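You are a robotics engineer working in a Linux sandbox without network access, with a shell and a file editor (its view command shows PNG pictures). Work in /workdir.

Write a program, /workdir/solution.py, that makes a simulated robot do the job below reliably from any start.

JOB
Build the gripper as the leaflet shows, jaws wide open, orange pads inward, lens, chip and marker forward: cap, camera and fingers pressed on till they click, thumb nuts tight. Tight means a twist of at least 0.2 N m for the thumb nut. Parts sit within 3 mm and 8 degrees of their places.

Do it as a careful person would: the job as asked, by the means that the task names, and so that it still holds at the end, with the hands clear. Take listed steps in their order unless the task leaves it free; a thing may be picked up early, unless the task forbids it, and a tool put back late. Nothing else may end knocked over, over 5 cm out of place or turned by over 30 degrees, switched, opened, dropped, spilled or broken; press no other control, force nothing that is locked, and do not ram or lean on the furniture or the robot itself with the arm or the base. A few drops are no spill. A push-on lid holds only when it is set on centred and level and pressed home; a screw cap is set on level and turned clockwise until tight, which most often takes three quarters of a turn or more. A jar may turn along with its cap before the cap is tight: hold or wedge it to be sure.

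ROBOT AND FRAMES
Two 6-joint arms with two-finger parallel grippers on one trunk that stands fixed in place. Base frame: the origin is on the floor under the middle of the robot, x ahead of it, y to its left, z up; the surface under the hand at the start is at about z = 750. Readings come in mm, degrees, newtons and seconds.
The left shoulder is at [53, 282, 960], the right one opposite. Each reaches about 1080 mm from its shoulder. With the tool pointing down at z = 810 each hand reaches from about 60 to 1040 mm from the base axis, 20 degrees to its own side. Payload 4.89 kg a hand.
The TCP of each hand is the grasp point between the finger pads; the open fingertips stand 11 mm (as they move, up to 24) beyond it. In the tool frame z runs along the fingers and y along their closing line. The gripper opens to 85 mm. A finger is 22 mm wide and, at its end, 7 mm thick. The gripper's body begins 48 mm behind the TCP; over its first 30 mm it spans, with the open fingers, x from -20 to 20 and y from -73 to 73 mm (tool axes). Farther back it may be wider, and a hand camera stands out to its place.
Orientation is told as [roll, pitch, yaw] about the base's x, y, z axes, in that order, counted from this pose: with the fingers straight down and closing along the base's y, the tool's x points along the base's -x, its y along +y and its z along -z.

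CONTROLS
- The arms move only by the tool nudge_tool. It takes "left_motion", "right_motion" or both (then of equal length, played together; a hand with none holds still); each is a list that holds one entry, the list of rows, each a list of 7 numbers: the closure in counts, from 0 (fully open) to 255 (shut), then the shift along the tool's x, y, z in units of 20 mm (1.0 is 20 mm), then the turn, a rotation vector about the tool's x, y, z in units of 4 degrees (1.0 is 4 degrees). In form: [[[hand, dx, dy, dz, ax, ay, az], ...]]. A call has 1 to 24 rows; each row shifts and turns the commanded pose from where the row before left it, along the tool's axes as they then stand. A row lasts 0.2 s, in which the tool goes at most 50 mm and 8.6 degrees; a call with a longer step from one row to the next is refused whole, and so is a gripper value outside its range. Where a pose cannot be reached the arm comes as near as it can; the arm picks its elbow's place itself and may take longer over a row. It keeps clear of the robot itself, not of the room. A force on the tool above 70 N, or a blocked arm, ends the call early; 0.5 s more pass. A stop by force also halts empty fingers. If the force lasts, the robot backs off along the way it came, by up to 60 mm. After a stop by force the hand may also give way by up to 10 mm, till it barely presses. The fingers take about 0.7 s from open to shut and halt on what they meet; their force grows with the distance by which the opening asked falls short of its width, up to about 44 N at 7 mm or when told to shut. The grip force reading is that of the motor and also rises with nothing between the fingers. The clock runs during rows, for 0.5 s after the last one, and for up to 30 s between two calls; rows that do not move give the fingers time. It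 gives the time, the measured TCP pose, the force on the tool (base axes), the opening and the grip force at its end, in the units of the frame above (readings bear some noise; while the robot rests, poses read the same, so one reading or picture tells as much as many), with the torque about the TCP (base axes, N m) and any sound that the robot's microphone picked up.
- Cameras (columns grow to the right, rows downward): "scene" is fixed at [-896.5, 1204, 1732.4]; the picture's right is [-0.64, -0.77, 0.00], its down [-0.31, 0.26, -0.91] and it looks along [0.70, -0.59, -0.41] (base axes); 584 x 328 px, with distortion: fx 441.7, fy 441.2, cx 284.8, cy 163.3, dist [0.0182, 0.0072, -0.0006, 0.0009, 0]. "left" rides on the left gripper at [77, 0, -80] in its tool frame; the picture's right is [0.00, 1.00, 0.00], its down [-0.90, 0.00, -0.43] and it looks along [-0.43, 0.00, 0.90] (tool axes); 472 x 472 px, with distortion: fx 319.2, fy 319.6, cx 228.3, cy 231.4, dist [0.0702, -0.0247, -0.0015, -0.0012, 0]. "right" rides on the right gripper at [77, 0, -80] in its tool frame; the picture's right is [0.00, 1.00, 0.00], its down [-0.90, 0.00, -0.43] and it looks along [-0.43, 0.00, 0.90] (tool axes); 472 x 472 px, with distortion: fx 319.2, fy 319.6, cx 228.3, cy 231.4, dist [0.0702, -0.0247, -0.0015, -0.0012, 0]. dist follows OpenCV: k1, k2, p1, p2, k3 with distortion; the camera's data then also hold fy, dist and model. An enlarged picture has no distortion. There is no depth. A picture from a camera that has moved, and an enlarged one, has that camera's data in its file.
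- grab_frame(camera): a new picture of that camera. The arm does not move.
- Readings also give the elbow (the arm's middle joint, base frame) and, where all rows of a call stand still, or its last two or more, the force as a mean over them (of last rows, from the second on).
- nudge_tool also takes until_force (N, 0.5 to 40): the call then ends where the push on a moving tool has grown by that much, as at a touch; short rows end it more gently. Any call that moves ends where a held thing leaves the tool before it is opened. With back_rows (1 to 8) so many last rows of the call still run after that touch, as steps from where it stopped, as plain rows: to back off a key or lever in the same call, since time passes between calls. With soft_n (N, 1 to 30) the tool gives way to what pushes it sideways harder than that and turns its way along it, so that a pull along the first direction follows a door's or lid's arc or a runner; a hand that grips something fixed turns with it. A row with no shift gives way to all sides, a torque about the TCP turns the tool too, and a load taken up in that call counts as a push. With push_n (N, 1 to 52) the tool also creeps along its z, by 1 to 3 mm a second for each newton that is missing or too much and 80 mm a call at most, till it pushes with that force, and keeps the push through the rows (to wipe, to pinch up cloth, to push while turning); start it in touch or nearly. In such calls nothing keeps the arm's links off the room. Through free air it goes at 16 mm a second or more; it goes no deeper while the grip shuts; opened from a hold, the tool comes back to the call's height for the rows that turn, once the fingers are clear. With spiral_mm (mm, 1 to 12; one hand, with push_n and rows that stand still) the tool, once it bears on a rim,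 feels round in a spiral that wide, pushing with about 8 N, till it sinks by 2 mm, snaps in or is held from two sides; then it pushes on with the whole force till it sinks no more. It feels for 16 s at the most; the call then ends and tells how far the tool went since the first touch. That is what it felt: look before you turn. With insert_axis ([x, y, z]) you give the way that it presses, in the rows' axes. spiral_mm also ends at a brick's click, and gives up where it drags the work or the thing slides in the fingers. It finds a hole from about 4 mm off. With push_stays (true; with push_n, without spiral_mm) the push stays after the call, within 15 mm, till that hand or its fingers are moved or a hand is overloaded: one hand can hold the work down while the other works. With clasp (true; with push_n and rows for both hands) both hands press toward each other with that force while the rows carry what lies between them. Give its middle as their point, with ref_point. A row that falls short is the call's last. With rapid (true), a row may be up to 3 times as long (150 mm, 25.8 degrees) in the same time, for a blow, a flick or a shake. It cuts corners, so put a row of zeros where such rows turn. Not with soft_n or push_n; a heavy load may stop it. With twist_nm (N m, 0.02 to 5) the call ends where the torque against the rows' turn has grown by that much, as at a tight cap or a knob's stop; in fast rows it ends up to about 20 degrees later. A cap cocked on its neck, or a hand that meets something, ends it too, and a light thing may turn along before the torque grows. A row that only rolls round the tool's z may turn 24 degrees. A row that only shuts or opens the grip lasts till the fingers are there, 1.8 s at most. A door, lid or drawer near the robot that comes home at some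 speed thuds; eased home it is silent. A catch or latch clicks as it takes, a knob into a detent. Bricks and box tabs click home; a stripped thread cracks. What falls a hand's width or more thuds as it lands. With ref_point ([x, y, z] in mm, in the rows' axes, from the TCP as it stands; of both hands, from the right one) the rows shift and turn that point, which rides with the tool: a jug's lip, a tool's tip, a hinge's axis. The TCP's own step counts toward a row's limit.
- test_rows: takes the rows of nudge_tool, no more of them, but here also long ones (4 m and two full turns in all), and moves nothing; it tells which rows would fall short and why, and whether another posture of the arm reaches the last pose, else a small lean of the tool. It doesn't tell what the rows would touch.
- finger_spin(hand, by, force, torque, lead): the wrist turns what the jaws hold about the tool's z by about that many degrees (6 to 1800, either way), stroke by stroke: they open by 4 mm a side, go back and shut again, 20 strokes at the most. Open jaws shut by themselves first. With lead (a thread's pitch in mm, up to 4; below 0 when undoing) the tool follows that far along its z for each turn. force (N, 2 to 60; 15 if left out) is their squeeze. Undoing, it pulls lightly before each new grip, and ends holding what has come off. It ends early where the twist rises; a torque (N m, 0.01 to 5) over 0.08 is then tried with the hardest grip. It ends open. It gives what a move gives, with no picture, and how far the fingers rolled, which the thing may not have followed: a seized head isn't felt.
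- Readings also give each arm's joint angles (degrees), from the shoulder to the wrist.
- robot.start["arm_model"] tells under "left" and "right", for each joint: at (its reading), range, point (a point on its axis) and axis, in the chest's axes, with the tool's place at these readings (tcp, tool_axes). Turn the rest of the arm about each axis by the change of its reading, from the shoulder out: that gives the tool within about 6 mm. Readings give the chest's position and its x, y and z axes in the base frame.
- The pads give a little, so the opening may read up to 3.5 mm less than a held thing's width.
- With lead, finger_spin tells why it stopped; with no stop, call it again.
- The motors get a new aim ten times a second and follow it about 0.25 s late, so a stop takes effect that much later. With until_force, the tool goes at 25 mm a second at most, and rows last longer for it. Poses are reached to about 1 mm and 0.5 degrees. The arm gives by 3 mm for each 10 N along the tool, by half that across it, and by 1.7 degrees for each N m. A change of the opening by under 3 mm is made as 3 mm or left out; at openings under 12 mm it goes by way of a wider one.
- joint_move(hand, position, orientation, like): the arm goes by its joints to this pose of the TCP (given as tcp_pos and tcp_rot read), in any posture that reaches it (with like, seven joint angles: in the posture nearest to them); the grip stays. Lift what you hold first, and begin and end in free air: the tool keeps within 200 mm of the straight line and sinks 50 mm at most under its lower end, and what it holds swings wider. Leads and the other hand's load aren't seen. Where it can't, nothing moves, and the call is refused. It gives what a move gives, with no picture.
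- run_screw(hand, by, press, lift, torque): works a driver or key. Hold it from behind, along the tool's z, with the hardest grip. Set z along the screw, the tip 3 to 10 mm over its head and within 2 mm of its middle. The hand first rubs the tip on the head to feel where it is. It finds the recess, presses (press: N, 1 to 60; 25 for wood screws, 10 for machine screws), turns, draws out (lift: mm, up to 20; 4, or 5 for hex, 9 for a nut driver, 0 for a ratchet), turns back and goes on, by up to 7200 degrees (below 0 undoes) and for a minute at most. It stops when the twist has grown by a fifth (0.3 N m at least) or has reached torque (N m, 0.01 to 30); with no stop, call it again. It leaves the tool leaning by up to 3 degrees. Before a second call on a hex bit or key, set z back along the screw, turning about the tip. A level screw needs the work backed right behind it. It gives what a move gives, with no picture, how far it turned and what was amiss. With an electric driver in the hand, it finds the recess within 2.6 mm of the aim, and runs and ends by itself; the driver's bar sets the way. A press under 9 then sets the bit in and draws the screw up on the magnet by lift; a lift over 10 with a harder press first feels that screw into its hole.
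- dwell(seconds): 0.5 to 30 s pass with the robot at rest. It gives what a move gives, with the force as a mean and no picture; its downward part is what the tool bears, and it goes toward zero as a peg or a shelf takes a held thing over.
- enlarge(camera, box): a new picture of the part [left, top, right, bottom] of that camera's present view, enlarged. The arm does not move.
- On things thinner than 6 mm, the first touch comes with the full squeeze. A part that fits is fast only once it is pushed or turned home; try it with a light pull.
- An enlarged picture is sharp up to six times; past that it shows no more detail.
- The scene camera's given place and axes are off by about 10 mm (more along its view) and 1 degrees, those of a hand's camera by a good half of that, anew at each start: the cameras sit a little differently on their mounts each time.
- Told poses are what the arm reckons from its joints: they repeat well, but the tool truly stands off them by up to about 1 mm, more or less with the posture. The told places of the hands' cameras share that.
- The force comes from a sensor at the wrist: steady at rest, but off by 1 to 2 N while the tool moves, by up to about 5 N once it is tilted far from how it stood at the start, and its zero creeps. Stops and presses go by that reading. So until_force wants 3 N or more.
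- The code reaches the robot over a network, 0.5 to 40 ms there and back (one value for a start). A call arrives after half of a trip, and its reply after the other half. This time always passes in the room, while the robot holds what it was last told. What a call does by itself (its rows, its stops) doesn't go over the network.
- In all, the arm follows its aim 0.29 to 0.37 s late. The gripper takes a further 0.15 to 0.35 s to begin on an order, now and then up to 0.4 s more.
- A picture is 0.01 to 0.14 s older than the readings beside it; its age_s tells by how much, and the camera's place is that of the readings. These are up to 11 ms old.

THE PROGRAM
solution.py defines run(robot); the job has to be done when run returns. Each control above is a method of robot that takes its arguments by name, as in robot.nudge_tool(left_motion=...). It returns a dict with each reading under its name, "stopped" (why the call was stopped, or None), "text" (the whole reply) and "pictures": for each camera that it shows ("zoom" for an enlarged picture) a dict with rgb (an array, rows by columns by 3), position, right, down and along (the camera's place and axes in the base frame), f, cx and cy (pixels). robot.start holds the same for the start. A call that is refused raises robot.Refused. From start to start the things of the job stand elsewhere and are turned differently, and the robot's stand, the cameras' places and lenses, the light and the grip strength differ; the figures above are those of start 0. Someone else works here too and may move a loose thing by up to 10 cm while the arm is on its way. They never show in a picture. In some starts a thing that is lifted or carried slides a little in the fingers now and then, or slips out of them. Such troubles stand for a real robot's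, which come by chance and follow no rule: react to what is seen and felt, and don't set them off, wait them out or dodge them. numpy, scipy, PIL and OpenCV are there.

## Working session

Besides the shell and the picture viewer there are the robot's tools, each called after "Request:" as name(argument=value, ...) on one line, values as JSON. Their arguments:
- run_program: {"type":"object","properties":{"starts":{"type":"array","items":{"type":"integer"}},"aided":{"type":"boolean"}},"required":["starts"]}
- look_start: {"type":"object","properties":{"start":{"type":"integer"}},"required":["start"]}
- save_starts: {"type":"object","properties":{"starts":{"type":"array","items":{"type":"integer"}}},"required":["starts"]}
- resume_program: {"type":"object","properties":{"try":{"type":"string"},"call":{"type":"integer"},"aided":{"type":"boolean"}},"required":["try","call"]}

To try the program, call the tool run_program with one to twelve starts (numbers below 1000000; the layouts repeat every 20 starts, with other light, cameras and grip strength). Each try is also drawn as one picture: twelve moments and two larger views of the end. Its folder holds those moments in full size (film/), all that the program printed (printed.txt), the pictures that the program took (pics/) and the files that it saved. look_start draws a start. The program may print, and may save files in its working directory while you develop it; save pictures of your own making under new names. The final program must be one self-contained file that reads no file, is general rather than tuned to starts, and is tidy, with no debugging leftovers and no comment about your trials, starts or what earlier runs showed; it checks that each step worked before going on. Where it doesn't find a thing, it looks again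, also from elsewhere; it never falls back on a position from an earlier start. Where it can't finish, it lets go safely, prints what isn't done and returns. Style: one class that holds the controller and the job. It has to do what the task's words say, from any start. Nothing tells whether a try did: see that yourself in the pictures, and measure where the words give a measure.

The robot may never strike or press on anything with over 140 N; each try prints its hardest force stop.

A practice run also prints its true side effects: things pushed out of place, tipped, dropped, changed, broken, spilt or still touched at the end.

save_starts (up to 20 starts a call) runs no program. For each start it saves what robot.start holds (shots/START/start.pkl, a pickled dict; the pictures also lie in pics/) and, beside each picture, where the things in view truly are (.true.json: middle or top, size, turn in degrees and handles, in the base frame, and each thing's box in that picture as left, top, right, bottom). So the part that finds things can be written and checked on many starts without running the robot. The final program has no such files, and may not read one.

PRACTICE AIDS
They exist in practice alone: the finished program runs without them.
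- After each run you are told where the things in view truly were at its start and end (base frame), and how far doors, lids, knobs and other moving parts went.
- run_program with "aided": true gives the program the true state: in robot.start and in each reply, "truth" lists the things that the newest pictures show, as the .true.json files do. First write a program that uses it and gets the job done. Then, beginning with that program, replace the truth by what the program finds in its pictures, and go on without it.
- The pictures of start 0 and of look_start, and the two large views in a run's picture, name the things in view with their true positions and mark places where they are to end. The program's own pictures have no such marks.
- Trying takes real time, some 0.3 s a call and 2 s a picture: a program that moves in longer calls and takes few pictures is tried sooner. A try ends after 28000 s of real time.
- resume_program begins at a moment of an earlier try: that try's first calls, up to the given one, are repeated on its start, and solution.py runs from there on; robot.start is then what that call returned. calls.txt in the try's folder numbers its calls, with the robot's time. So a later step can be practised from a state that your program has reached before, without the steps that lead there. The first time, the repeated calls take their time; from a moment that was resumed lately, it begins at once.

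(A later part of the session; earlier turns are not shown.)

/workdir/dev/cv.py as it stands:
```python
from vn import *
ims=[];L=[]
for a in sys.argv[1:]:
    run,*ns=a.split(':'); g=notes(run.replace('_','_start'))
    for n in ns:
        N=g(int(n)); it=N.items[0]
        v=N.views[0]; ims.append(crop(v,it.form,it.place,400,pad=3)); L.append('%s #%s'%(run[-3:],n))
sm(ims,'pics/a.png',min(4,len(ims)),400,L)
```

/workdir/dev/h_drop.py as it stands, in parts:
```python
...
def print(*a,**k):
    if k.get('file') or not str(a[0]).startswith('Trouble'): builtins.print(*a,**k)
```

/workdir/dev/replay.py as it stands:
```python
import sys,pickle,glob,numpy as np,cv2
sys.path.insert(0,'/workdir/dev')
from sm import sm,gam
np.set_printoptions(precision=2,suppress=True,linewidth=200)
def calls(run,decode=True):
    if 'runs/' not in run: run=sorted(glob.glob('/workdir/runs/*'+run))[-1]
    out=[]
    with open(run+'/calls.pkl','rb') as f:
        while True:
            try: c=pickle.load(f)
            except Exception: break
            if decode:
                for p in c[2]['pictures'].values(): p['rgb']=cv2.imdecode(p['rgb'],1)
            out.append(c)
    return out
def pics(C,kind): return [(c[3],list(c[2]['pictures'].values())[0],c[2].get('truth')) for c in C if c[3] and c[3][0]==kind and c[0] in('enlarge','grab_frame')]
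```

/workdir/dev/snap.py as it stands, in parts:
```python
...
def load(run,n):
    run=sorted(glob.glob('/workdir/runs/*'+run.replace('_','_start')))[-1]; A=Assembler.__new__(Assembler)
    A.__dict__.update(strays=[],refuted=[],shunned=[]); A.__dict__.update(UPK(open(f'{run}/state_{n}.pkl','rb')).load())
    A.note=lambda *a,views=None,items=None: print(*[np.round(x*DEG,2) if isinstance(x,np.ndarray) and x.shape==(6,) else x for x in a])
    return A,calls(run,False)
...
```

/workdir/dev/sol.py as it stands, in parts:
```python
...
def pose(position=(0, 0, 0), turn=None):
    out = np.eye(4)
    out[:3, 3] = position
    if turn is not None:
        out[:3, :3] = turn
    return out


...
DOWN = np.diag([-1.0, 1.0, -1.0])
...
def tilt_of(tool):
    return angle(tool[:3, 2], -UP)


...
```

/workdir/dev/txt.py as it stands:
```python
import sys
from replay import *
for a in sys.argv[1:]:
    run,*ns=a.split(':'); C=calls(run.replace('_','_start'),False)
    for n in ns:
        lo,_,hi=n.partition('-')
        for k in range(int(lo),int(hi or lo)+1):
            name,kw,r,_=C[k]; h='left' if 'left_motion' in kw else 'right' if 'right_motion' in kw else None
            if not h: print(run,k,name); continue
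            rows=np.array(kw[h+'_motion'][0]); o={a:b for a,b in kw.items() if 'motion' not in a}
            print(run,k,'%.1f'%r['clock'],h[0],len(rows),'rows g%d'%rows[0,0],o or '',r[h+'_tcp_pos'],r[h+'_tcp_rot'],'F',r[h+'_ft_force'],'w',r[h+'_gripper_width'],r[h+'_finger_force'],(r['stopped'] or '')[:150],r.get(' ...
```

View /workdir/pics/a.png

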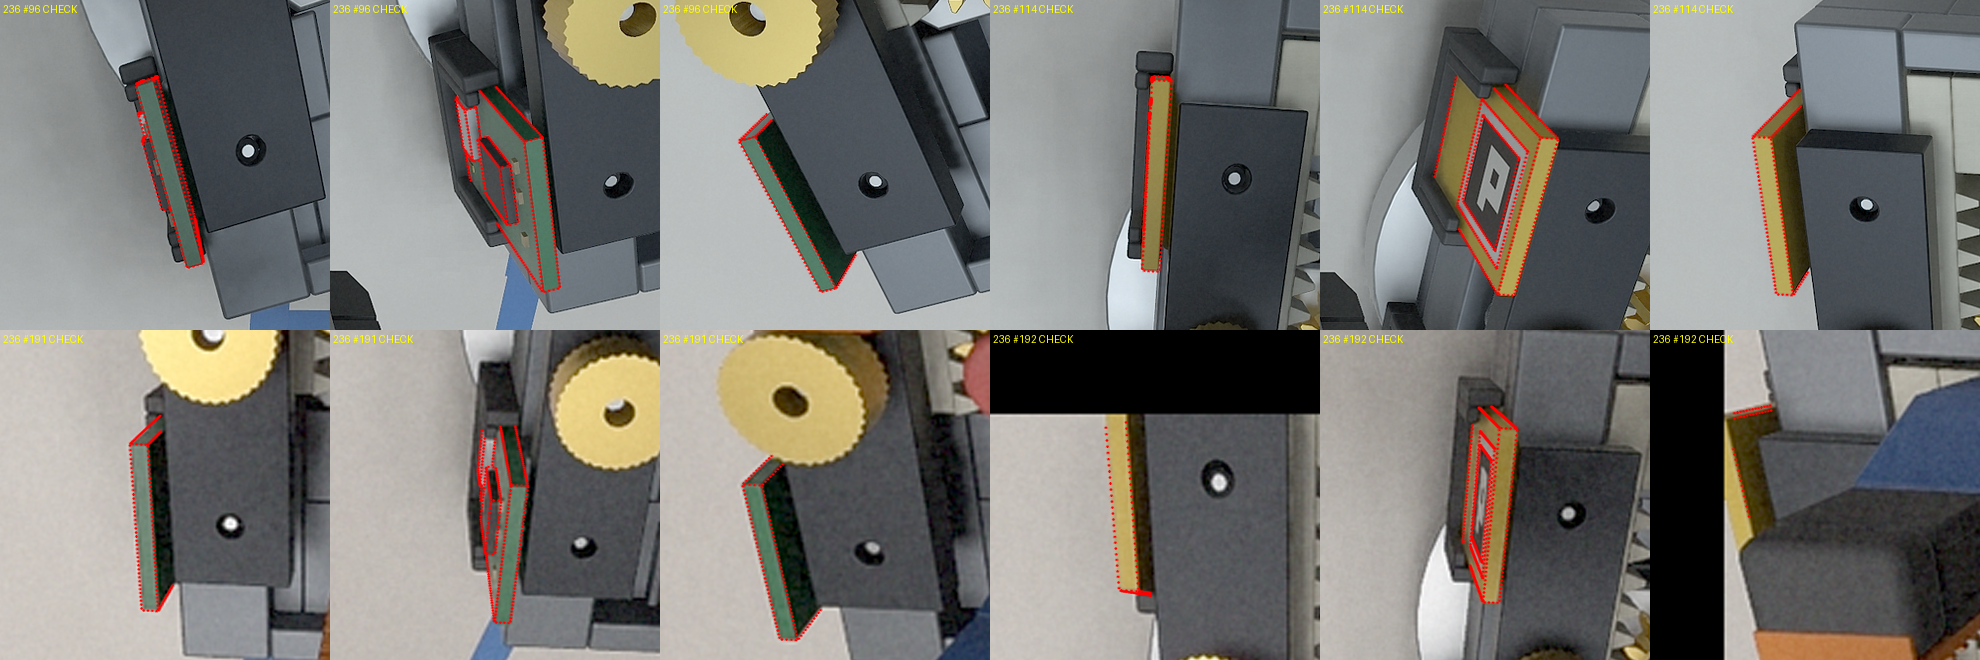

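Request:
run_program(starts=[242,243,247,250,253,255,257,258])

```text
start 242: the program ran to its end; ended at 1691 s after 1066 calls; force stops 0; side effects: none; picture: runs/019_start242/film.png
truly, at the start (base frame, mm): gripper body middle [590.0, -78.0, 789.0], turned -146.0 degrees; gear motor middle [557.0, 376.0, 777.0], turned -120.0 degrees; pinion gear middle [652.0, 323.0, 764.0], turned 73.0 degrees; gear rack middle [738.0, 365.0, 773.0], turned 25.0 degrees; guide roller middle [514.0, 289.0, 758.0], turned -94.0 degrees; cover strip middle [522.0, -294.0, 762.0], turned -43.0 degrees; rubber fingertip middle [504.0, -410.0, 761.0], turned -85.0 degrees; gear rack middle [576.0, 96.0, 771.0], turned 83.0 degrees; guide roller middle [640.0, 271.0, 764.0], turned 153.0 degrees; cover strip middle [626.0, -292.0, 763.0], turned -90.0 degrees; rubber fingertip middle [603.0, -422.0, 774.0], turned 175.0 degrees; marker tile middle [680.0, -410.0, 785.0], turned -90.0 degrees; driver card middle [738.0, -410.0, 785.0], turned -90.0 degrees; shaft cap middle [662.0, 179.0, 765.0], turned -92.0 degrees; thumb nut middle [728.0, 296.0, 765.0], turned -65.0 degrees; gripper finger middle [790.0, -399.0, 761.0], turned -157.0 degrees
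truly, at the end (base frame, mm): gripper body middle [590.0, -78.0, 789.0], turned -146.0 degrees; gear rack middle [568.0, -101.0, 812.0], turned -146.0 degrees; cover strip middle [609.0, -107.0, 814.0], turned 34.0 degrees; rubber fingertip middle [543.0, -106.0, 876.0], turned -146.0 degrees; gear rack middle [607.0, -52.0, 812.0], turned 34.0 degrees; guide roller middle [568.0, -46.0, 802.0], turned 151.0 degrees; cover strip middle [567.0, -45.0, 814.0], turned 34.0 degrees; rubber fingertip middle [632.0, -47.0, 876.0], turned 34.0 degrees; marker tile middle [595.0, -6.0, 797.0], turned -146.0 degrees; driver card middle [519.0, -55.0, 797.0], turned -147.0 degrees; thumb nut middle [567.0, -46.0, 826.0], turned -124.0 degrees; gripper finger middle [638.0, -43.0, 844.0], turned 34.0 degrees; thumb nut middle [609.0, -107.0, 826.0], turned -162.0 degrees; gripper finger middle [538.0, -109.0, 844.0], turned -146.0 degrees; wrist camera middle [621.0, -126.0, 824.0], turned -146.0 degrees; grey plug middle [528.0, -670.0, 765.0], turned -90.0 degrees
Trouble with the camera: the camera is not where it was gripped
Trouble with the marker tile: the tile was stopped or lost on its way: stopped in row 6 (right hand): the held thing left the tool; the commanded pose is now the measured one
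The gripper is built.
t 1691.2

start 243: the program ran to its end; ended at 1297 s after 773 calls; force stops 0; side effects: none; picture: runs/019_start243/film.png
truly, at the start (base frame, mm): gripper body middle [510.0, -10.0, 789.0], turned 13.0 degrees; gear motor middle [476.0, 370.0, 780.0], turned -81.0 degrees; pinion gear middle [425.0, 244.0, 763.0], turned 154.0 degrees; gear rack middle [565.0, 425.0, 772.0], turned -12.0 degrees; guide roller middle [644.0, 401.0, 764.0], turned -122.0 degrees; cover strip middle [449.0, -219.0, 763.0], turned 88.0 degrees; rubber fingertip middle [444.0, -425.0, 766.0], turned -2.0 degrees; gear rack middle [555.0, 238.0, 774.0], turned -89.0 degrees; guide roller middle [554.0, 352.0, 764.0], turned -52.0 degrees; cover strip middle [574.0, -251.0, 763.0], turned -99.0 degrees; rubber fingertip middle [498.0, -332.0, 774.0], turned -2.0 degrees; marker tile middle [580.0, -360.0, 785.0], turned -90.0 degrees; driver card middle [638.0, -360.0, 785.0], turned -90.0 degrees; shaft cap middle [677.0, 285.0, 762.0], turned -16.0 degrees; thumb nut middle [610.0, 337.0, 765.0], turned 160.0 degrees; gripper finger middle [411.0, -339.0, 764.0], turned -128.0 degrees
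truly, at the end (base frame, mm): gripper body middle [510.0, -10.0, 789.0], turned 13.0 degrees; gear motor middle [511.0, -13.0, 794.0], turned -167.0 degrees; pinion gear middle [511.0, -13.0, 802.0], turned 104.0 degrees; gear rack middle [484.0, -29.0, 812.0], turned -167.0 degrees; cover strip middle [503.0, 23.0, 814.0], turned 13.0 degrees; rubber fingertip middle [562.0, -2.0, 876.0], turned 13.0 degrees; gear rack middle [537.0, 2.0, 812.0], turned 13.0 degrees; cover strip middle [520.0, -49.0, 814.0], turned -167.0 degrees; rubber fingertip middle [459.0, -25.0, 876.0], turned -167.0 degrees; marker tile middle [479.0, -76.0, 797.0], turned 13.0 degrees; driver card middle [567.0, -58.0, 797.0], turned 13.0 degrees; shaft cap middle [511.0, -13.0, 815.0], turned -88.0 degrees; thumb nut middle [519.0, -49.0, 826.0], turned 95.0 degrees; gripper finger middle [453.0, -26.0, 844.0], turned -167.0 degrees; thumb nut middle [503.0, 23.0, 826.0], turned -159.0 degrees; gripper finger middle [569.0, 0.0, 844.0], turned 13.0 degrees
The gripper is built.
t 1297.0

start 247: the program ran to its end; ended at 1388 s after 851 calls; force stops 0; side effects: none; picture: runs/019_start247/film.png
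truly, at the start (base frame, mm): gripper body middle [669.0, -22.0, 789.0], turned -24.0 degrees; gear motor middle [597.0, 427.0, 777.0], turned -146.0 degrees; pinion gear middle [524.0, 362.0, 763.0], turned -78.0 degrees; gear rack middle [653.0, 348.0, 774.0], turned -94.0 degrees; guide roller middle [610.0, 360.0, 764.0], turned 126.0 degrees; cover strip middle [515.0, -280.0, 761.0], turned -120.0 degrees; rubber fingertip middle [668.0, -217.0, 774.0], turned 34.0 degrees; gear rack middle [662.0, 163.0, 774.0], turned 130.0 degrees; guide roller middle [727.0, 305.0, 764.0], turned 27.0 degrees; cover strip middle [626.0, -242.0, 763.0], turned -90.0 degrees; rubber fingertip middle [633.0, -382.0, 774.0], turned -104.0 degrees; marker tile middle [680.0, -360.0, 785.0], turned -90.0 degrees; driver card middle [738.0, -360.0, 785.0], turned -90.0 degrees; shaft cap middle [511.0, 156.0, 760.0], turned -11.0 degrees; thumb nut middle [742.0, 239.0, 765.0], turned -100.0 degrees; gripper finger middle [792.0, -244.0, 761.0], turned 174.0 degrees
truly, at the end (base frame, mm): gripper body middle [669.0, -22.0, 789.0], turned -24.0 degrees; gear motor middle [668.0, -24.0, 794.0], turned 66.0 degrees; pinion gear middle [668.0, -24.0, 802.0], turned -24.0 degrees; gear rack middle [699.0, -28.0, 812.0], turned -24.0 degrees; cover strip middle [684.0, 10.0, 814.0], turned 156.0 degrees; rubber fingertip middle [716.0, -46.0, 876.0], turned -24.0 degrees; gear rack middle [636.0, -21.0, 812.0], turned 156.0 degrees; cover strip middle [653.0, -58.0, 814.0], turned 156.0 degrees; rubber fingertip middle [619.0, -3.0, 876.0], turned 156.0 degrees; marker tile middle [604.0, -55.0, 797.0], turned -24.0 degrees; driver card middle [686.0, -94.0, 797.0], turned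 -24.0 degrees; shaft cap middle [668.0, -24.0, 815.0], turned 18.0 degrees; thumb nut middle [683.0, 9.0, 826.0], turned -101.0 degrees; gripper finger middle [722.0, -49.0, 844.0], turned -24.0 degrees; thumb nut middle [653.0, -58.0, 826.0], turned 5.0 degrees; gripper finger middle [613.0, 0.0, 844.0], turned 156.0 degrees
The gripper is built.
t 1388.3

start 250: the program ran to its end; ended at 1507 s after 901 calls; force stops 0; side effects: none; picture: runs/019_start250/film.png
truly, at the start (base frame, mm): gripper body middle [699.0, 93.0, 789.0], turned -154.0 degrees; gear motor middle [623.0, 481.0, 780.0], turned -80.0 degrees; pinion gear middle [769.0, 434.0, 764.0], turned 111.0 degrees; gear rack middle [700.0, 447.0, 774.0], turned -88.0 degrees; guide roller middle [764.0, 490.0, 764.0], turned -68.0 degrees; cover strip middle [588.0, -64.0, 761.0], turned -175.0 degrees; rubber fingertip middle [849.0, -212.0, 760.0], turned -16.0 degrees; gear rack middle [706.0, 326.0, 774.0], turned -88.0 degrees; guide roller middle [712.0, 524.0, 756.0], turned 68.0 degrees; cover strip middle [676.0, -142.0, 763.0], turned -90.0 degrees; rubber fingertip middle [686.0, -300.0, 774.0], turned -132.0 degrees; marker tile middle [730.0, -260.0, 785.0], turned -90.0 degrees; driver card middle [788.0, -260.0, 785.0], turned -90.0 degrees; shaft cap middle [647.0, 320.0, 765.0], turned -38.0 degrees; thumb nut middle [796.0, 356.0, 765.0], turned 141.0 degrees; gripper finger middle [610.0, -262.0, 769.0], turned -35.0 degrees
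truly, at the end (base frame, mm): gripper body middle [699.0, 93.0, 789.0], turned -154.0 degrees; gear motor middle [697.0, 96.0, 794.0], turned -154.0 degrees; pinion gear middle [698.0, 96.0, 802.0], turned 27.0 degrees; gear rack middle [720.0, 117.0, 812.0], turned 26.0 degrees; cover strip middle [714.0, 63.0, 814.0], turned -154.0 degrees; rubber fingertip middle [649.0, 72.0, 876.0], turned -153.0 degrees; gear rack middle [674.0, 74.0, 812.0], turned -153.0 degrees; cover strip middle [681.0, 129.0, 814.0], turned -154.0 degrees; rubber fingertip middle [745.0, 118.0, 876.0], turned 26.0 degrees; marker tile middle [714.0, 165.0, 797.0], turned -153.0 degrees; driver card middle [632.0, 126.0, 797.0], turned -154.0 degrees; shaft cap middle [697.0, 96.0, 815.0], turned -82.0 degrees; thumb nut middle [681.0, 129.0, 826.0], turned 97.0 degrees; gripper finger middle [751.0, 121.0, 844.0], turned 26.0 degrees; thumb nut middle [714.0, 63.0, 826.0], turned -163.0 degrees; gripper finger middle [643.0, 69.0, 844.0], turned -153.0 degrees
Trouble with the right finger: the fingers met something on their way to the finger
The gripper is built.
t 1506.5

start 253: the program ran to its end; ended at 1843 s after 1152 calls; force stops 0; side effects: none; picture: runs/019_start253/film.png
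truly, at the start (base frame, mm): gripper body middle [555.0, -35.0, 789.0], turned -169.0 degrees; gear motor middle [525.0, 409.0, 780.0], turned 35.0 degrees; pinion gear middle [483.0, 282.0, 764.0], turned 117.0 degrees; gear rack middle [622.0, 414.0, 774.0], turned -61.0 degrees; guide roller middle [535.0, 340.0, 764.0], turned 114.0 degrees; cover strip middle [485.0, -261.0, 763.0], turned -81.0 degrees; rubber fingertip middle [733.0, -319.0, 766.0], turned 84.0 degrees; gear rack middle [540.0, 194.0, 774.0], turned 79.0 degrees; guide roller middle [485.0, 336.0, 764.0], turned 104.0 degrees; cover strip middle [564.0, -255.0, 763.0], turned -97.0 degrees; rubber fingertip middle [565.0, -358.0, 774.0], turned 89.0 degrees; marker tile middle [624.0, -357.0, 785.0], turned -91.0 degrees; driver card middle [683.0, -357.0, 785.0], turned -91.0 degrees; shaft cap middle [710.0, 334.0, 765.0], turned -38.0 degrees; thumb nut middle [684.0, 275.0, 765.0], turned -92.0 degrees; gripper finger middle [702.0, -419.0, 765.0], turned 104.0 degrees
truly, at the end (base frame, mm): gripper body middle [555.0, -35.0, 789.0], turned -169.0 degrees; gear motor middle [555.0, -31.0, 794.0], turned -79.0 degrees; pinion gear middle [555.0, -32.0, 802.0], turned 12.0 degrees; gear rack middle [583.0, -17.0, 812.0], turned 11.0 degrees; cover strip middle [547.0, 4.0, 814.0], turned 10.0 degrees; rubber fingertip middle [502.0, -41.0, 876.0], turned -169.0 degrees; gear rack middle [527.0, -47.0, 812.0], turned -170.0 degrees; cover strip middle [561.0, -68.0, 814.0], turned -169.0 degrees; rubber fingertip middle [607.0, -23.0, 876.0], turned 11.0 degrees; marker tile middle [589.0, 30.0, 797.0], turned -170.0 degrees; driver card middle [500.0, 15.0, 797.0], turned -169.0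 degrees; shaft cap middle [555.0, -31.0, 815.0], turned -147.0 degrees; thumb nut middle [548.0, 4.0, 826.0], turned -162.0 degrees; gripper finger middle [614.0, -21.0, 844.0], turned 11.0 degrees; thumb nut middle [561.0, -68.0, 826.0], turned 96.0 degrees; gripper finger middle [496.0, -43.0, 844.0], turned -169.0 degrees
Trouble with the cap: the fingers missed the cap
Trouble with the marker tile: the right hand was stopped on its way: stopped in row 5 (right hand): the held thing left the tool; the commanded pose is now the measured one
The gripper is built.
t 1843.2

start 255: the program ran to its end; ended at 1215 s after 769 calls; force stops 0; side effects: none; picture: runs/019_start255/film.png
truly, at the start (base frame, mm): gripper body middle [592.0, -40.0, 789.0], turned 8.0 degrees; gear motor middle [512.0, 324.0, 780.0], turned 179.0 degrees; pinion gear middle [495.0, 216.0, 764.0], turned 61.0 degrees; gear rack middle [606.0, 303.0, 774.0], turned -90.0 degrees; guide roller middle [620.0, 374.0, 756.0], turned -179.0 degrees; cover strip middle [518.0, -292.0, 763.0], turned -90.0 degrees; rubber fingertip middle [481.0, -267.0, 774.0], turned -178.0 degrees; gear rack middle [606.0, 181.0, 774.0], turned -90.0 degrees; guide roller middle [652.0, 301.0, 764.0], turned -162.0 degrees; cover strip middle [576.0, -292.0, 763.0], turned -90.0 degrees; rubber fingertip middle [525.0, -444.0, 774.0], turned -168.0 degrees; marker tile middle [630.0, -410.0, 785.0], turned -90.0 degrees; driver card middle [688.0, -410.0, 785.0], turned -90.0 degrees; shaft cap middle [459.0, 147.0, 760.0], turned 102.0 degrees; thumb nut middle [705.0, 367.0, 761.0], turned -177.0 degrees; gripper finger middle [662.0, -226.0, 769.0], turned 135.0 degrees
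truly, at the end (base frame, mm): gripper body middle [592.0, -40.0, 789.0], turned 8.0 degrees; gear motor middle [593.0, -42.0, 794.0], turned 98.0 degrees; pinion gear middle [592.0, -42.0, 802.0], turned 9.0 degrees; gear rack middle [621.0, -28.0, 812.0], turned 8.0 degrees; cover strip middle [588.0, -6.0, 814.0], turned 8.0 degrees; rubber fingertip middle [645.0, -35.0, 876.0], turned 7.0 degrees; gear rack middle [563.0, -56.0, 812.0], turned -171.0 degrees; cover strip middle [597.0, -79.0, 814.0], turned 8.0 degrees; rubber fingertip middle [539.0, -50.0, 876.0], turned -172.0 degrees; marker tile middle [555.0, -103.0, 797.0], turned 7.0 degrees; driver card middle [644.0, -93.0, 797.0], turned 8.0 degrees; shaft cap middle [593.0, -42.0, 815.0], turned 102.0 degrees; thumb nut middle [587.0, -6.0, 826.0], turned 32.0 degrees; gripper finger middle [651.0, -34.0, 844.0], turned 7.0 degrees; thumb nut middle [597.0, -79.0, 826.0], turned 145.0 degrees; gripper finger middle [532.0, -51.0, 844.0], turned -172.0 degrees
The gripper is built.
t 1214.7

start 257: the program ran to its end; ended at 1311 s after 834 calls; force stops 0; side effects: none; picture: runs/019_start257/film.png
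truly, at the start (base frame, mm): gripper body middle [492.0, -55.0, 789.0], turned 9.0 degrees; gear motor middle [459.0, 365.0, 778.0], turned 94.0 degrees; pinion gear middle [500.0, 270.0, 764.0], turned 170.0 degrees; gear rack middle [558.0, 304.0, 774.0], turned -86.0 degrees; guide roller middle [612.0, 264.0, 764.0], turned 118.0 degrees; cover strip middle [435.0, -320.0, 763.0], turned 116.0 degrees; rubber fingertip middle [683.0, -325.0, 766.0], turned 0.0 degrees; gear rack middle [451.0, 136.0, 774.0], turned -96.0 degrees; guide roller middle [450.0, 281.0, 764.0], turned -76.0 degrees; cover strip middle [526.0, -292.0, 763.0], turned -90.0 degrees; rubber fingertip middle [516.0, -429.0, 774.0], turned 170.0 degrees; marker tile middle [580.0, -410.0, 785.0], turned -90.0 degrees; driver card middle [638.0, -410.0, 785.0], turned -90.0 degrees; shaft cap middle [631.0, 107.0, 757.0], turned 116.0 degrees; thumb nut middle [643.0, 373.0, 761.0], turned 38.0 degrees; gripper finger middle [433.0, -451.0, 769.0], turned -107.0 degrees
truly, at the end (base frame, mm): gripper body middle [493.0, -55.0, 789.0], turned 9.0 degrees; gear motor middle [493.0, -58.0, 794.0], turned 10.0 degrees; pinion gear middle [493.0, -58.0, 802.0], turned 101.0 degrees; gear rack middle [522.0, -43.0, 812.0], turned 9.0 degrees; cover strip middle [499.0, -95.0, 814.0], turned -171.0 degrees; rubber fingertip middle [441.0, -66.0, 876.0], turned -171.0 degrees; gear rack middle [465.0, -72.0, 812.0], turned -171.0 degrees; cover strip middle [488.0, -21.0, 814.0], turned 9.0 degrees; rubber fingertip middle [546.0, -49.0, 876.0], turned 8.0 degrees; marker tile middle [457.0, -119.0, 797.0], turned 9.0 degrees; driver card middle [547.0, -107.0, 797.0], turned 9.0 degrees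; shaft cap middle [493.0, -58.0, 815.0], turned 132.0 degrees; thumb nut middle [487.0, -21.0, 826.0], turned -108.0 degrees; gripper finger middle [553.0, -48.0, 844.0], turned 9.0 degrees; thumb nut middle [499.0, -94.0, 826.0], turned -140.0 degrees; gripper finger middle [434.0, -67.0, 844.0], turned -171.0 degrees
Trouble with the right finger: the right hand was stopped on its way: stopped in row 9 (right hand): the held thing left the tool; the commanded pose is now the measured one
The gripper is built.
t 1311.3

start 258: the program ran to its end; ended at 1368 s after 851 calls; force stops 0; side effects: none; picture: runs/019_start258/film.png
truly, at the start (base frame, mm): gripper body middle [475.0, -102.0, 789.0], turned 89.0 degrees; gear motor middle [425.0, 307.0, 780.0], turned -115.0 degrees; gear rack middle [613.0, 230.0, 774.0], turned 167.0 degrees; guide roller middle [521.0, 203.0, 764.0], turned 141.0 degrees; cover strip middle [398.0, -271.0, 763.0], turned -51.0 degrees; rubber fingertip middle [514.0, -306.0, 774.0], turned -158.0 degrees; gear rack middle [432.0, 113.0, 774.0], turned 161.0 degrees; guide roller middle [549.0, 321.0, 758.0], turned -177.0 degrees; cover strip middle [476.0, -427.0, 763.0], turned -101.0 degrees; rubber fingertip middle [575.0, -389.0, 774.0], turned -176.0 degrees; marker tile middle [520.0, -460.0, 785.0], turned -97.0 degrees; driver card middle [578.0, -467.0, 785.0], turned -97.0 degrees; shaft cap middle [597.0, 56.0, 757.0], turned 1.0 degrees; thumb nut middle [582.0, 170.0, 765.0], turned -90.0 degrees; gripper finger middle [633.0, -413.0, 763.0], turned -158.0 degrees; thumb nut middle [582.0, 108.0, 765.0], turned -90.0 degrees
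truly, at the end (base frame, mm): gripper body middle [475.0, -102.0, 789.0], turned 88.0 degrees; gear motor middle [477.0, -102.0, 794.0], turned -91.0 degrees; pinion gear middle [477.0, -102.0, 802.0], turned -89.0 degrees; cover strip middle [441.0, -101.0, 814.0], turned 89.0 degrees; rubber fingertip middle [514.0, -306.0, 774.0], turned -158.0 degrees; gear rack middle [469.0, -72.0, 812.0], turned 89.0 degrees; cover strip middle [515.0, -103.0, 814.0], turned 88.0 degrees; rubber fingertip middle [575.0, -389.0, 774.0], turned -176.0 degrees; thumb nut middle [441.0, -101.0, 826.0], turned -153.0 degrees; gripper finger middle [424.0, -401.0, 769.0], turned -118.0 degrees; gripper finger middle [476.0, -161.0, 844.0], turned -91.0 degrees; wrist camera middle [418.0, -100.0, 824.0], turned 88.0 degrees; table scale tare button middle [594.0, 570.0, 769.0], slid to -0.0 (shut 0.0, open 2.0); kitting board middle [499.0, -387.0, 761.0], turned -97.0 degrees; table scale middle [680.0, 625.0, 759.0], turned -90.0 degrees; grey lead middle [476.0, -744.0, 761.0]
truly, parts that move: table scale tare button slides from 0 (shut) to 2 (open) mm: -0 at the start, -0 to -0 on the way, -0 at the end; test lamp switch turns from -7 (shut) to 7 (open) degrees: 7 at the start, 7 to 7 on the way, 7 at the end
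Trouble with the right finger: the fingers met something on their way to the finger
Trouble with the right finger: there is no free way for the right hand
Trouble with the right finger: there is no free way for the right hand
Trouble with the right finger: the fingers met something on their way to the finger
Trouble with the right finger: there is no free way for the right hand
Trouble with the right finger: there is no free way for the right hand
Trouble with the right finger: the fingers met something on their way to the finger
Trouble with the right finger: there is no free way for the right hand
Trouble at the end: there is no free way for the right hand
Not done: right finger, left fingertip, right fingertip.
t 1367.9
```

```bash
cd /workdir; grep -n "right finger" runs/019_start258/log.txt | head -2; awk '/===== right finger/{f=1} f' runs/019_start258/log.txt | cut -c1-210 | head -42; for s in 242 243 247 250 253 255 257 258; do tail -1 runs/019_start$s/log.txt; grep "===== right fingertip" runs/019_start$s/log.txt; done
```

```text
277:===== right finger 672 1085.3 cpu 115
===== right finger 672 1085.3 cpu 115
@672
679/1095 inspect finger 0.63 0.70 [ 631.47 -413.88  763.06] 87.15 floor -0.22 #109
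679/1095 plan right False cost 1.74 0.17 0.00 tilt 0.00 0.00 w 8 19 
681/1099 pregrasp 0.78 [ 0.59 -0.12 0.01 -0.04 0.11 0.03] #110
685/1106   grip 7.90 8 29.80 [-0.10 -0.50 0.30] [-0.06 0.3 -0.01 0.08 -0.18 0.01] 
688/1111   load 0.55 [-0.66 -0.03 0.05 0.41 3.03 -0.82] #111
691/1115   put [ 0.81 0.29 -2.05 -0.23 0.06 -0.21] True [0.20 -0.40 -0.40] 
@693
700/1125 inspect finger 1 0.65 [ 421.15 -425.69  769.57] 90.38 floor 0.41 #112
700/1125 plan right False cost 2.26 3.13 1.04 tilt 60.00 34.76 w 22.30 33.30 
703/1134 pregrasp 0.79 [ 0.29 -0.45 -0.16 0.05 0.06 -0.1 ] #113
706/1137 TROUBLE RuntimeError('the fingers met something on their way to the finger') 
708/1140   clear right None [ 394.53 -392.59  797.25] 
709/1142 TROUBLE RuntimeError('there is no free way for the right hand') 
711/1147   clear right None [ 366.79 -359.19  822.17] 
712/1148 TROUBLE RuntimeError('there is no free way for the right hand') 
714/1153   clear right None [ 339.   -326.02  847.36] 
749/1196 body again [0.60] [-0.01 -0.89 -0.  0.01 0.02 -0.13] 
749/1196 stock fin66 tip51 tip45 | [] 
@749
756/1215 inspect finger 0.66 0.71 [ 421.23 -425.7   769.45] 90.18 floor 0.26 #114
756/1215 plan right False cost 2.26 4.13 1.02 tilt 60.00 34.76 w 22.30 33.30 
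759/1224 pregrasp 0.80 [ 0.12 -0.27 -0.11 0.15 -0.07 -0.17] #115
762/1227 TROUBLE RuntimeError('the fingers met something on their way to the finger') 
764/1231   clear right None [ 394.16 -392.18  798.12] 
765/1232 TROUBLE RuntimeError('there is no free way for the right hand') 
767/1237   clear right None [ 366.64 -358.92  822.8 ] 
768/1239 TROUBLE RuntimeError('there is no free way for the right hand') 
770/1243   clear right None [ 338.95 -325.59  847.89] 
805/1281 body again [0.62] [-0.37 0.2  0.01 -0.01 0.02 -0.26] 
805/1281 stock fin63 tip54 tip47 | [] 
@805
812/1299 inspect finger 0.63 0.68 [ 421.29 -425.58  769.7 ] 90.40 floor 0.50 #116
812/1299 plan right False cost 1.10 0.01 0.00 tilt 0.00 0.00 w 8 19 
814/1303 pregrasp 0.80 [-0.21 0.23 -0.19 0.07 0.11 -0.06] #117
818/1309   grip 7.90 8 30.00 [-0.10 -0.40 0.60] [-0.47 -0.49 -0.59 0.09 -0.05 0.2 ] 
821/1312   load 0.58 [-1.14 0.01 -0.1  0.66 -0.55 -1. ] #118
824/1317   put [ 0.29 0.62 -1.87 -0.16 0.03 0.21] True [-0.10 -0.40 0.40] 
@826
833/1326 inspect finger 1 0.69 [ 422.96 -401.44  769.44] 90.48 floor 0.30 #119
833/1326 plan right False cost 2.26 3.14 1.03 tilt 60.00 34.76 w 22.30 33.30 
END 1691.2 rss 535
===== right fingertip 966 1533.2 cpu 235
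END 1297.0 rss 439
===== right fingertip 733 1234.7 cpu 93
END 1388.3 rss 436
===== right fingertip 811 1328.0 cpu 98
END 1506.5 rss 492
===== right fingertip 817 1366.4 cpu 112
END 1843.2 rss 535
===== right fingertip 1113 1783.8 cpu 227
END 1214.7 rss 431
===== right fingertip 727 1148.4 cpu 94
END 1311.3 rss 492
===== right fingertip 791 1225.8 cpu 110
END 1367.9 rss 494
```

View /workdir/runs/019_start258/film.png

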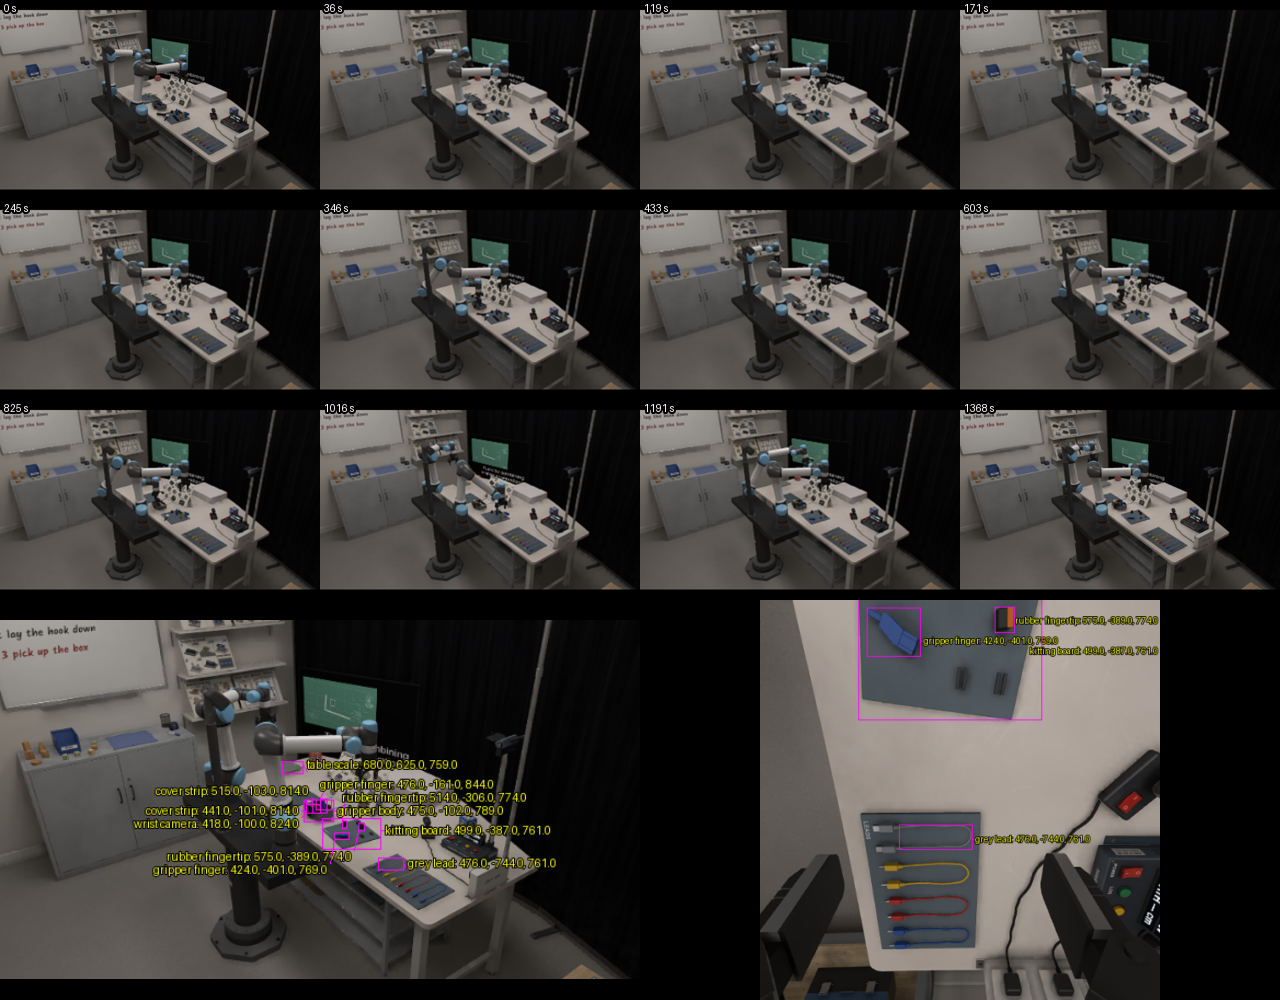

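```bash
cd /workdir/dev; python3 txt.py 019_258:701-708 | cut -c1-420; cd ..; grep -B6 -A4 TROUBLE runs/019_start250/log.txt | cut -c1-200
```

```text
019_258 701 1131.8 r 24 rows g0  [463.8, -380.8, 877.6] [-16.9, 53.7, 109.3] F [0.1, -0.8, -2.1] w 85.1 0.1   right joints allow a turn about the tool's z of=[290.0, -50.0]
019_258 702 1133.7 r 6 rows g0  [387.8, -383.7, 804.4] [-0.4, 59.9, 129.6] F [0.3, -0.1, -2.1] w 85.1 0.1   right joints allow a turn about the tool's z of=[300.0, -40.0]
019_258 703 enlarge
019_258 704 1135.4 r 1 rows g155  [387.8, -383.7, 804.5] [-0.3, 59.9, 129.6] F [0.2, -0.1, -2.3] w 33.2 0.0   right joints allow a turn about the tool's z of=[300.0, -40.0]
019_258 705 1136.3 r 1 rows g155  [395.2, -392.2, 797.3] [-0.3, 59.9, 129.6] F [0.0, -0.5, -2.1] w 33.2 0.1   right hand out of reach, approached as far as the arm can=row 1 (row 1: the arm would meet the robot's body; short by 8.0 mm and 0.0 degrees) right joints allow a turn about the tool's z of=[300.0, -40.0]
019_258 706 1137.2 r 8 rows g155 {'until_force': 6} [395.0, -392.1, 797.4] [-0.3, 59.9, 129.6] F [-0.4, -0.6, -1.7] w 33.2 0.0   right hand out of reach, approached as far as the arm can=row 1 (row 1: the arm would meet the robot's body; short by 5.0 mm and 0.0 degrees) right joints allow a turn about the tool's z of=[300.0, -40.0]
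019_258 707 1138.8 l 5 rows g0  [502.0, 520.7, 1130.6] [-0.2, 0.1, 89.9] F [-0.3, -0.9, -0.6] w 85.1 0.0   left joints allow a turn about the tool's z of=[230.0, -110.0]
019_258 708 1140.5 r 5 rows g155  [395.0, -392.1, 797.4] [-0.3, 59.9, 129.6] F [-0.3, -0.4, -1.7] w 33.2 0.1   right joints allow a turn about the tool's z of=[300.0, -40.0]
688/1163 CHECK left finger 0.62 [-0.16 0.14 -0.29 0.12 1.2 -0.15] #111
===== right finger 688 1162.6 cpu 94
@688
695/1171 inspect finger 0.57 0.72 [ 724.16 -212.06  769.29] 90.15 floor 0.14 #112
695/1171 plan right False cost 1.94 1.32 1.27 tilt 45.00 45.00 w 8 19 
697/1176 pregrasp 0.75 [ 0.13 -0.74 -0.06 0.21 -0.37 -0.01] #113
700/1180 TROUBLE RuntimeError('the fingers met something on their way to the finger') 
702/1184   clear right None [ 751.49 -253.97  792.34] 
736/1223 body again [0.57] [ 0.41 -0.19 0.01 0.01 0.01 -0.17] 
736/1223 stock fin63 tip56 tip47 | [(726, -266, 0.41)] 
@736
```

```bash
cd /workdir; cat > dev/rb.py <<'EOF'
from snap import *
rows=[]
for d in sorted(glob.glob('/workdir/runs/01[3-9]_start*')):
    try: C=calls(d,False)
    except Exception: continue
    st=None
    for i,c in enumerate(C):
        r=c[2]
        if not isinstance(r,dict): continue
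        if 'arm_model' in r and st is None:
            st=r
        if c[0]!='nudge_tool': continue
        h='left' if 'left_motion' in c[1] else 'right'
        R=Rotation.from_euler('xyz',r[h+'_tcp_rot'],degrees=True).as_matrix()@DOWN; p=np.array(r[h+'_tcp_pos']); w=p-242*R[:,2]
        rows.append((d[-12:],i,h,'meet the robot' in r.get('text',''),*w,*r[h+'_joint angles'],tilt_of(pose(p,R))))
    del C
pickle.dump(rows,open('/tmp/rb.pkl','wb'))
EOF
python3 dev/rb.py; python3 - <<'EOF'
import pickle,numpy as np
rows=pickle.load(open('/tmp/rb.pkl','rb')); print(len(rows))
seen=set()
for r in rows:
    if r[3] and (r[0],r[1]//10) not in seen: seen.add((r[0],r[1]//10)); print(r[:3],np.round(r[4:]).astype(int))
ok=[r for r in rows if not r[3]]
d=lambda r:np.hypot(r[4]-53,abs(r[5])-282)
ok.sort(key=d); seen=set(); print('nearest ok')
for r in ok:
    if (r[0],r[1]//20) not in seen: seen.add((r[0],r[1]//20)); print(r[:3],round(d(r)),np.round(r[4:]).astype(int))
    if len(seen)>16: break
EOF
```

```text
44859
('016_start203', 564, 'right') [ 240 -225 1065   17    0    0  159  187  115   55   37]
('016_start203', 572, 'right') [ 238 -224 1067   17   -1    0  159  186  115   52   37]
('016_start203', 580, 'right') [ 238 -223 1066   18   -1    0  159  186  115   53   37]
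('016_start203', 596, 'right') [ 237 -225 1066   17    0    0  159  186  115   52   37]
('016_start203', 604, 'right') [ 236 -222 1065   18    0    0  159  186  116   53   37]
('016_start203', 612, 'right') [ 237 -224 1066   18    0    0  159  186  116   53   37]
('016_start203', 620, 'right') [ 238 -223 1066   18   -1    0  159  186  116   53   37]
('016_start206', 509, 'right') [ 285 -567  965  -63    3    0  159  135   45   62   51]
('016_start208', 204, 'left') [ 287  286 1069    0    1    0  159  191   91   20   31]
('019_start258', 705, 'right') [ 261 -232  919   14   55    0  154  246  141 -134   60]
('019_start258', 761, 'right') [ 261 -231  919   14   55    0  154  245  142 -133   60]
('019_start258', 838, 'right') [ 249 -218  919   18   55    0  153  245  141 -134   60]
nearest ok
('019_start258', 847, 'right') 186 [ 189 -156  969   37   27    0  157  196  149 -104   60]
('016_start203', 589, 'right') 191 [ 235 -224 1065   18    0    0  159  187  116   52   37]
('019_start258', 714, 'right') 192 [ 205 -165  969   33   27    0  157  196  149 -103   60]
('016_start206', 645, 'right') 193 [ 239 -232  989   15   37    0  159  237  109   21   45]
('019_start258', 770, 'right') 193 [ 206 -164  969   33   26    0  157  194  150 -102   60]
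('016_start203', 605, 'right') 193 [ 237 -222 1065   18    0    0  159  186  116   53   37]
('016_start203', 573, 'right') 194 [ 238 -224 1066   17   -1    0  159  186  115   52   37]
('019_start258', 837, 'right') 201 [ 241 -210  925   20   53    0  154  242  143 -131   60]
('019_start258', 758, 'right') 210 [ 255 -222  925   17   53    0  154  241  143 -130   60]
('018_start226', 766, 'right') 216 [ 269 -284 1106    1  -30    0  155  125   90   41    0]
('019_start253', 786, 'right') 219 [ 265 -224  969   16   44    0  151  252  102    8   57]
('016_start202', 531, 'left') 224 [ 277  265 1112    5  -26    0  152  126   90   45    0]
('019_start243', 610, 'right') 227 [ 241 -156  946   31   35    0  152  204  143  -95   55]
('019_start253', 1003, 'right') 227 [ 272 -222 1008   16   32    0  152  237  102    9   54]
('018_start226', 972, 'right') 234 [ 286 -268 1107    4  -24    0  152  128   90   24    0]
('016_start208', 205, 'left') 234 [ 287  286 1069    0    1    0  159  191   91   20   31]
('016_start203', 158, 'left') 236 [ 285  242 1037   10   12    0  157  195   95    1   27]
```

```bash
cd /workdir/dev; python3 txt.py 019_250:698-700 | cut -c1-300; cd ..; grep -h "stock" runs/019_start*/log.txt | cut -c1-230; python3 dev/cv.py 019_250:112:113
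```

```text
019_250 698 1177.6 r 1 rows g198  [767.9, -272.4, 817.6] [-0.1, 45.0, -51.6] F [0.5, 0.7, 0.2] w 19.1 0.1   right joints allow a turn about the tool's z of=[140.0, -200.0]
019_250 699 1178.5 r 1 rows g198  [759.3, -263.2, 803.5] [-0.1, 45.1, -51.6] F [0.8, 0.6, -0.1] w 19.1 0.0   right joints allow a turn about the tool's z of=[140.0, -210.0]
019_250 700 1180.4 r 7 rows g198 {'until_force': 6} [752.1, -253.3, 792.8] [-0.2, 45.1, -51.7] F [0.6, 1.3, 0.0] w 19.1 0.1 stopped in row 7 (right hand): the force on the tool changed by as much as was asked; the commanded pose now lies on the row's line, as far along as t  right joints allow a tur
67/87 stock cov78 cov62 cam61 fin64 rac58 fin62 cap84 rac52 nut70 tip61 rol73 nut61 pin58 mot42 car38 tip42 til30 rol29 | [(675, -431, 0.31) (537, -273, 0.33) (512, 288, 0.48) (717, 310, 0.32) (592, 367, 0.3)] 
651/987 stock cam64 fin64 fin63 tip55 car38 tip40 til31 | [(506, -427, 0.33)] 
792/1222 stock fin64 fin62 tip59 tip42 | [(675, -433, 0.3)] 
67/90 stock cov76 cov73 fin73 fin66 cam60 car65 rac54 tip70 rac54 til53 nut66 tip58 mot50 nut59 rol65 rol59 cap52 pin39 | [(463, -419, 0.33)] 
67/92 stock cov85 cov74 rac67 fin70 cam65 fin62 nut74 nut74 tip62 rac48 tip60 rol72 mot49 rol71 pin47 cap50 car34 | [(740, -382, 0.32) (682, -375, 0.35) (681, -348, 0.38) (783, -289, 0.31) (539, -206, 0.37) (540, 389, 0.36)] 
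67/95 stock fin63 rac58 cov55 cap86 fin57 rac53 cam52 cov43 nut61 nut60 rol66 mot44 tip51 pin53 car37 rol47 | [(731, -259, 0.47) (832, -218, 0.43) (586, -90, 0.33)] 
736/1223 stock fin63 tip56 tip47 | [(726, -266, 0.41)] 
67/87 stock cov75 cov73 cam57 fin59 til62 rac53 rac50 cap72 tip58 tip57 mot47 rol59 fin37 pin46 nut49 rol53 car32 | [(676, -441, 0.33) (589, -216, 0.34) (484, -182, 0.38) (568, -105, 0.35) (738, 194, 0.57) (674, 290, 0.32)] 
337/496 stock cam61 fin60 cap80 tip61 tip53 car43 nut53 til37 fin34 nut28 | [(669, -436, 0.36) (733, -415, 0.38) (726, -337, 0.3) (567, -106, 0.32) (739, 194, 0.57)] 
928/1488 stock til60 fin51 tip56 tip56 fin41 | [(561, -374, 0.34) (728, -337, 0.31) (566, -103, 0.32)] 
67/90 stock cam69 cov63 rac58 cov54 rac56 fin59 fin54 til55 mot53 nut64 tip51 rol64 pin52 rol61 nut52 tip43 cap48 car34 | [(492, -293, 0.4) (491, -241, 0.37) (489, 289, 0.35)] 
67/87 stock cov79 cov68 fin66 fin61 cam58 rac53 rac51 cap75 car49 tip54 til47 nut58 tip51 pin51 rol60 rol60 nut50 mot34 | [(475, -468, 0.31) (592, -423, 0.37)] 
710/1099 stock fin60 tip54 tip47 | [(594, -412, 0.38) (335, -179, 0.3)] 
65/84 stock cov69 cam72 cov66 rac64 fin63 rac55 fin56 cap77 rol75 nut62 car48 nut61 mot46 tip52 tip49 pin50 til35 rol32 | [(395, -324, 0.41) (569, 181, 0.31) (549, 321, 0.55)] 
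749/1196 stock fin66 tip51 tip45 | [] 
805/1281 stock fin63 tip54 tip47 | [] 
```

View /workdir/pics/a.png

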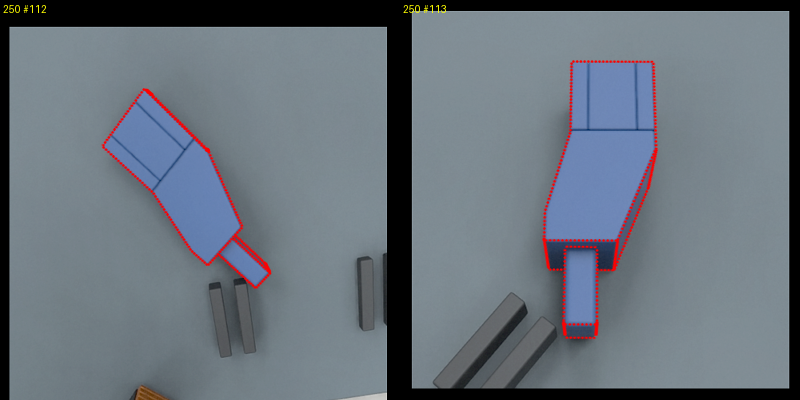

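```bash
cd /workdir; grep -B7 -A12 "TROUBLE.*camera" runs/019_start242/log.txt | cut -c1-170; echo; grep -B5 -A26 "TROUBLE.*cap" runs/019_start253/log.txt | cut -c1-170
```

```text
@594
602/921 inspect camera 0.61 0.68 [ 792.99 -341.7   759.49] 82.03 floor -0.46 #82
602/921 plan right False cost 0.16 0.60 2.25 tilt 23.02 60.00 w 34 45 
604/925 pregrasp 0.80 [ 0.44 -0.4 -0.06 0.12 0.02 -0.02] #83
608/931   grip 34.00 34 23.30 [-0.30 -0.30 -0.50] [-0.42 -1.07 0.04 -0.03 -0.24 -0.14] 
611/937   load? 0.13 [0.41 0.11 0.01 0.03 0.31 0.06] 
611/937   load 0.14 [-2.46 0.08 -0.01 -0.17 3.03 -0.12] #84
611/937 TROUBLE RuntimeError('the camera is not where it was gripped') 
651/987 body again [0.60] [ 0.2  0.32 -0.01 -0.01 0.  -0.08] 
651/987 stock cam64 fin64 fin63 tip55 car38 tip40 til31 | [(506, -427, 0.33)] 
@651
658/1012 inspect camera 0.64 0.67 [ 793.64 -344.31  759.54] 82.02 floor -0.38 #85
658/1012 plan right False cost 0.64 1.16 1.27 tilt 37.50 45.00 w 34 45 
660/1016 pregrasp 0.75 [ 0.67 -0.43 0.15 0.2 -0.  -0.04] #86
664/1022   grip 34.00 34 23.60 [-0.40 -0.80 -0.40] [-0.12 0.11 -0.57 -0.13 -0.07 0. ] 
667/1028   load 0.70 [-0.28 0.14 -0.09 0.1  0.43 0.48] #87
670/1032   put [-0.17 0.15 -2.03 -0.13 0.03 -0.25] True [-3.70 2.10 -1.90] 
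@672
679/1042 inspect camera 1 0.54 [ 582.5  -295.59  802.  ] 0.22 floor -0.02 #88
679/1042 plan right True cost 0.00 0.00 0.23 tilt 0.00 0.14 w 34 45 

@286
294/444 inspect cap 0.72 0.79 [710.48 335.08 765.11] 1.67 floor -0.19 #51
294/444 plan left True cost 0.64 0.00 0.05 tilt 0.00 0.70 w 21 32 
296/448 pregrasp 0.79 [ 0.08 0.37 -0.07 -0.04 -0.06 -0.07] #52
300/454   grip 12.80 21 0.10 [0.00 0.60 0.60] [-0.09 -0.01 -0.07 -0.12 0.08 0.14] 
301/455 TROUBLE RuntimeError('the fingers missed the cap') 
302/457   clear left None [710.49 335.44 785.29] 
337/496 body again [0.57] [ 0.61 -0.19 -0.07 -0.01 -0.01 -0.01] 
337/496 stock cam61 fin60 cap80 tip61 tip53 car43 nut53 til37 fin34 nut28 | [(669, -436, 0.36) (733, -415, 0.38) (726, -337, 0.3) (567, -106, 0.32) (739, 194, 0.57)] 
@337
343/521 inspect cap 0.80 0.81 [627.58 361.81 764.94] 1.56 floor -0.34 #53
343/521 plan left True cost 0.64 0.00 0.18 tilt 0.00 0.71 w 21 32 
345/525 pregrasp 0.78 [-0.11 0.01 -0.06 -0.05 -0.07 0.05] #54
349/531   grip 20.80 21 22.80 [0.50 0.20 0.20] [-0.11 0.05 -0.15 0.1  0.02 0.11] 
353/539   base 0.68 [ 0.02 0.45 0.3 -0.02 -0.  0.03] #55
353/539   carrier 0.75 [-0.02 0.48 -0.03 -0.  -0.02 -1.89] #56
353/539   load 0.70 [-0.38 0.26 0.06 0.15 -1.57 0.01] #57
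353/539   correct [-0.11 0.84 0.68 1.82 -0.22 0.03] 
355/542   down 6.01 True [0.60 0.20 -0.40] 
   STOP nudge_tool stopped in row 3 (left hand): it sank and bears again, or is held from two sides; the commanded pose is now the measured one
356/544   spiral [-0.17 -0.17 -0.99 -0.19 -0.19 0. ] stopped in row 3 (left hand): it sank and bears again, or is held from two sides; the commanded pose is now the measu
358/547   eased -0.99 [0.10 0.50 2.50] True 
366/555   base 0.63 [ 0.01 -0.05 0.05 -0.01 -0.04 -0.07] #58
366/555   carrier 0.72 [-0.36 1.08 0.07 -0.04 -0.04 2.5 ] #59
366/555 CHECK cap 0.73 [-0.3  0.9 -0.25 1.36 -0.74 -0.01] #60
===== front nut 366 554.7 cpu 92
@366
375/571   base 0.64 [-0.63 -0.31 -0.31 -0.02 0.01 0.03] #61
375/571 on body 0.09 [548.48 -28.1  830.97] #62
382/596 inspect nut 0.53 0.78 [683.92 275.76 766.15] 1.18 floor 0.49 #63
382/596 plan left True cost 0.16 0.00 0.02 tilt 0.00 0.15 w 26.60 37.60 
384/600 pregrasp 0.74 [-0.41 0.31 -0.02 -0.12 0.03 0.09] #64
```

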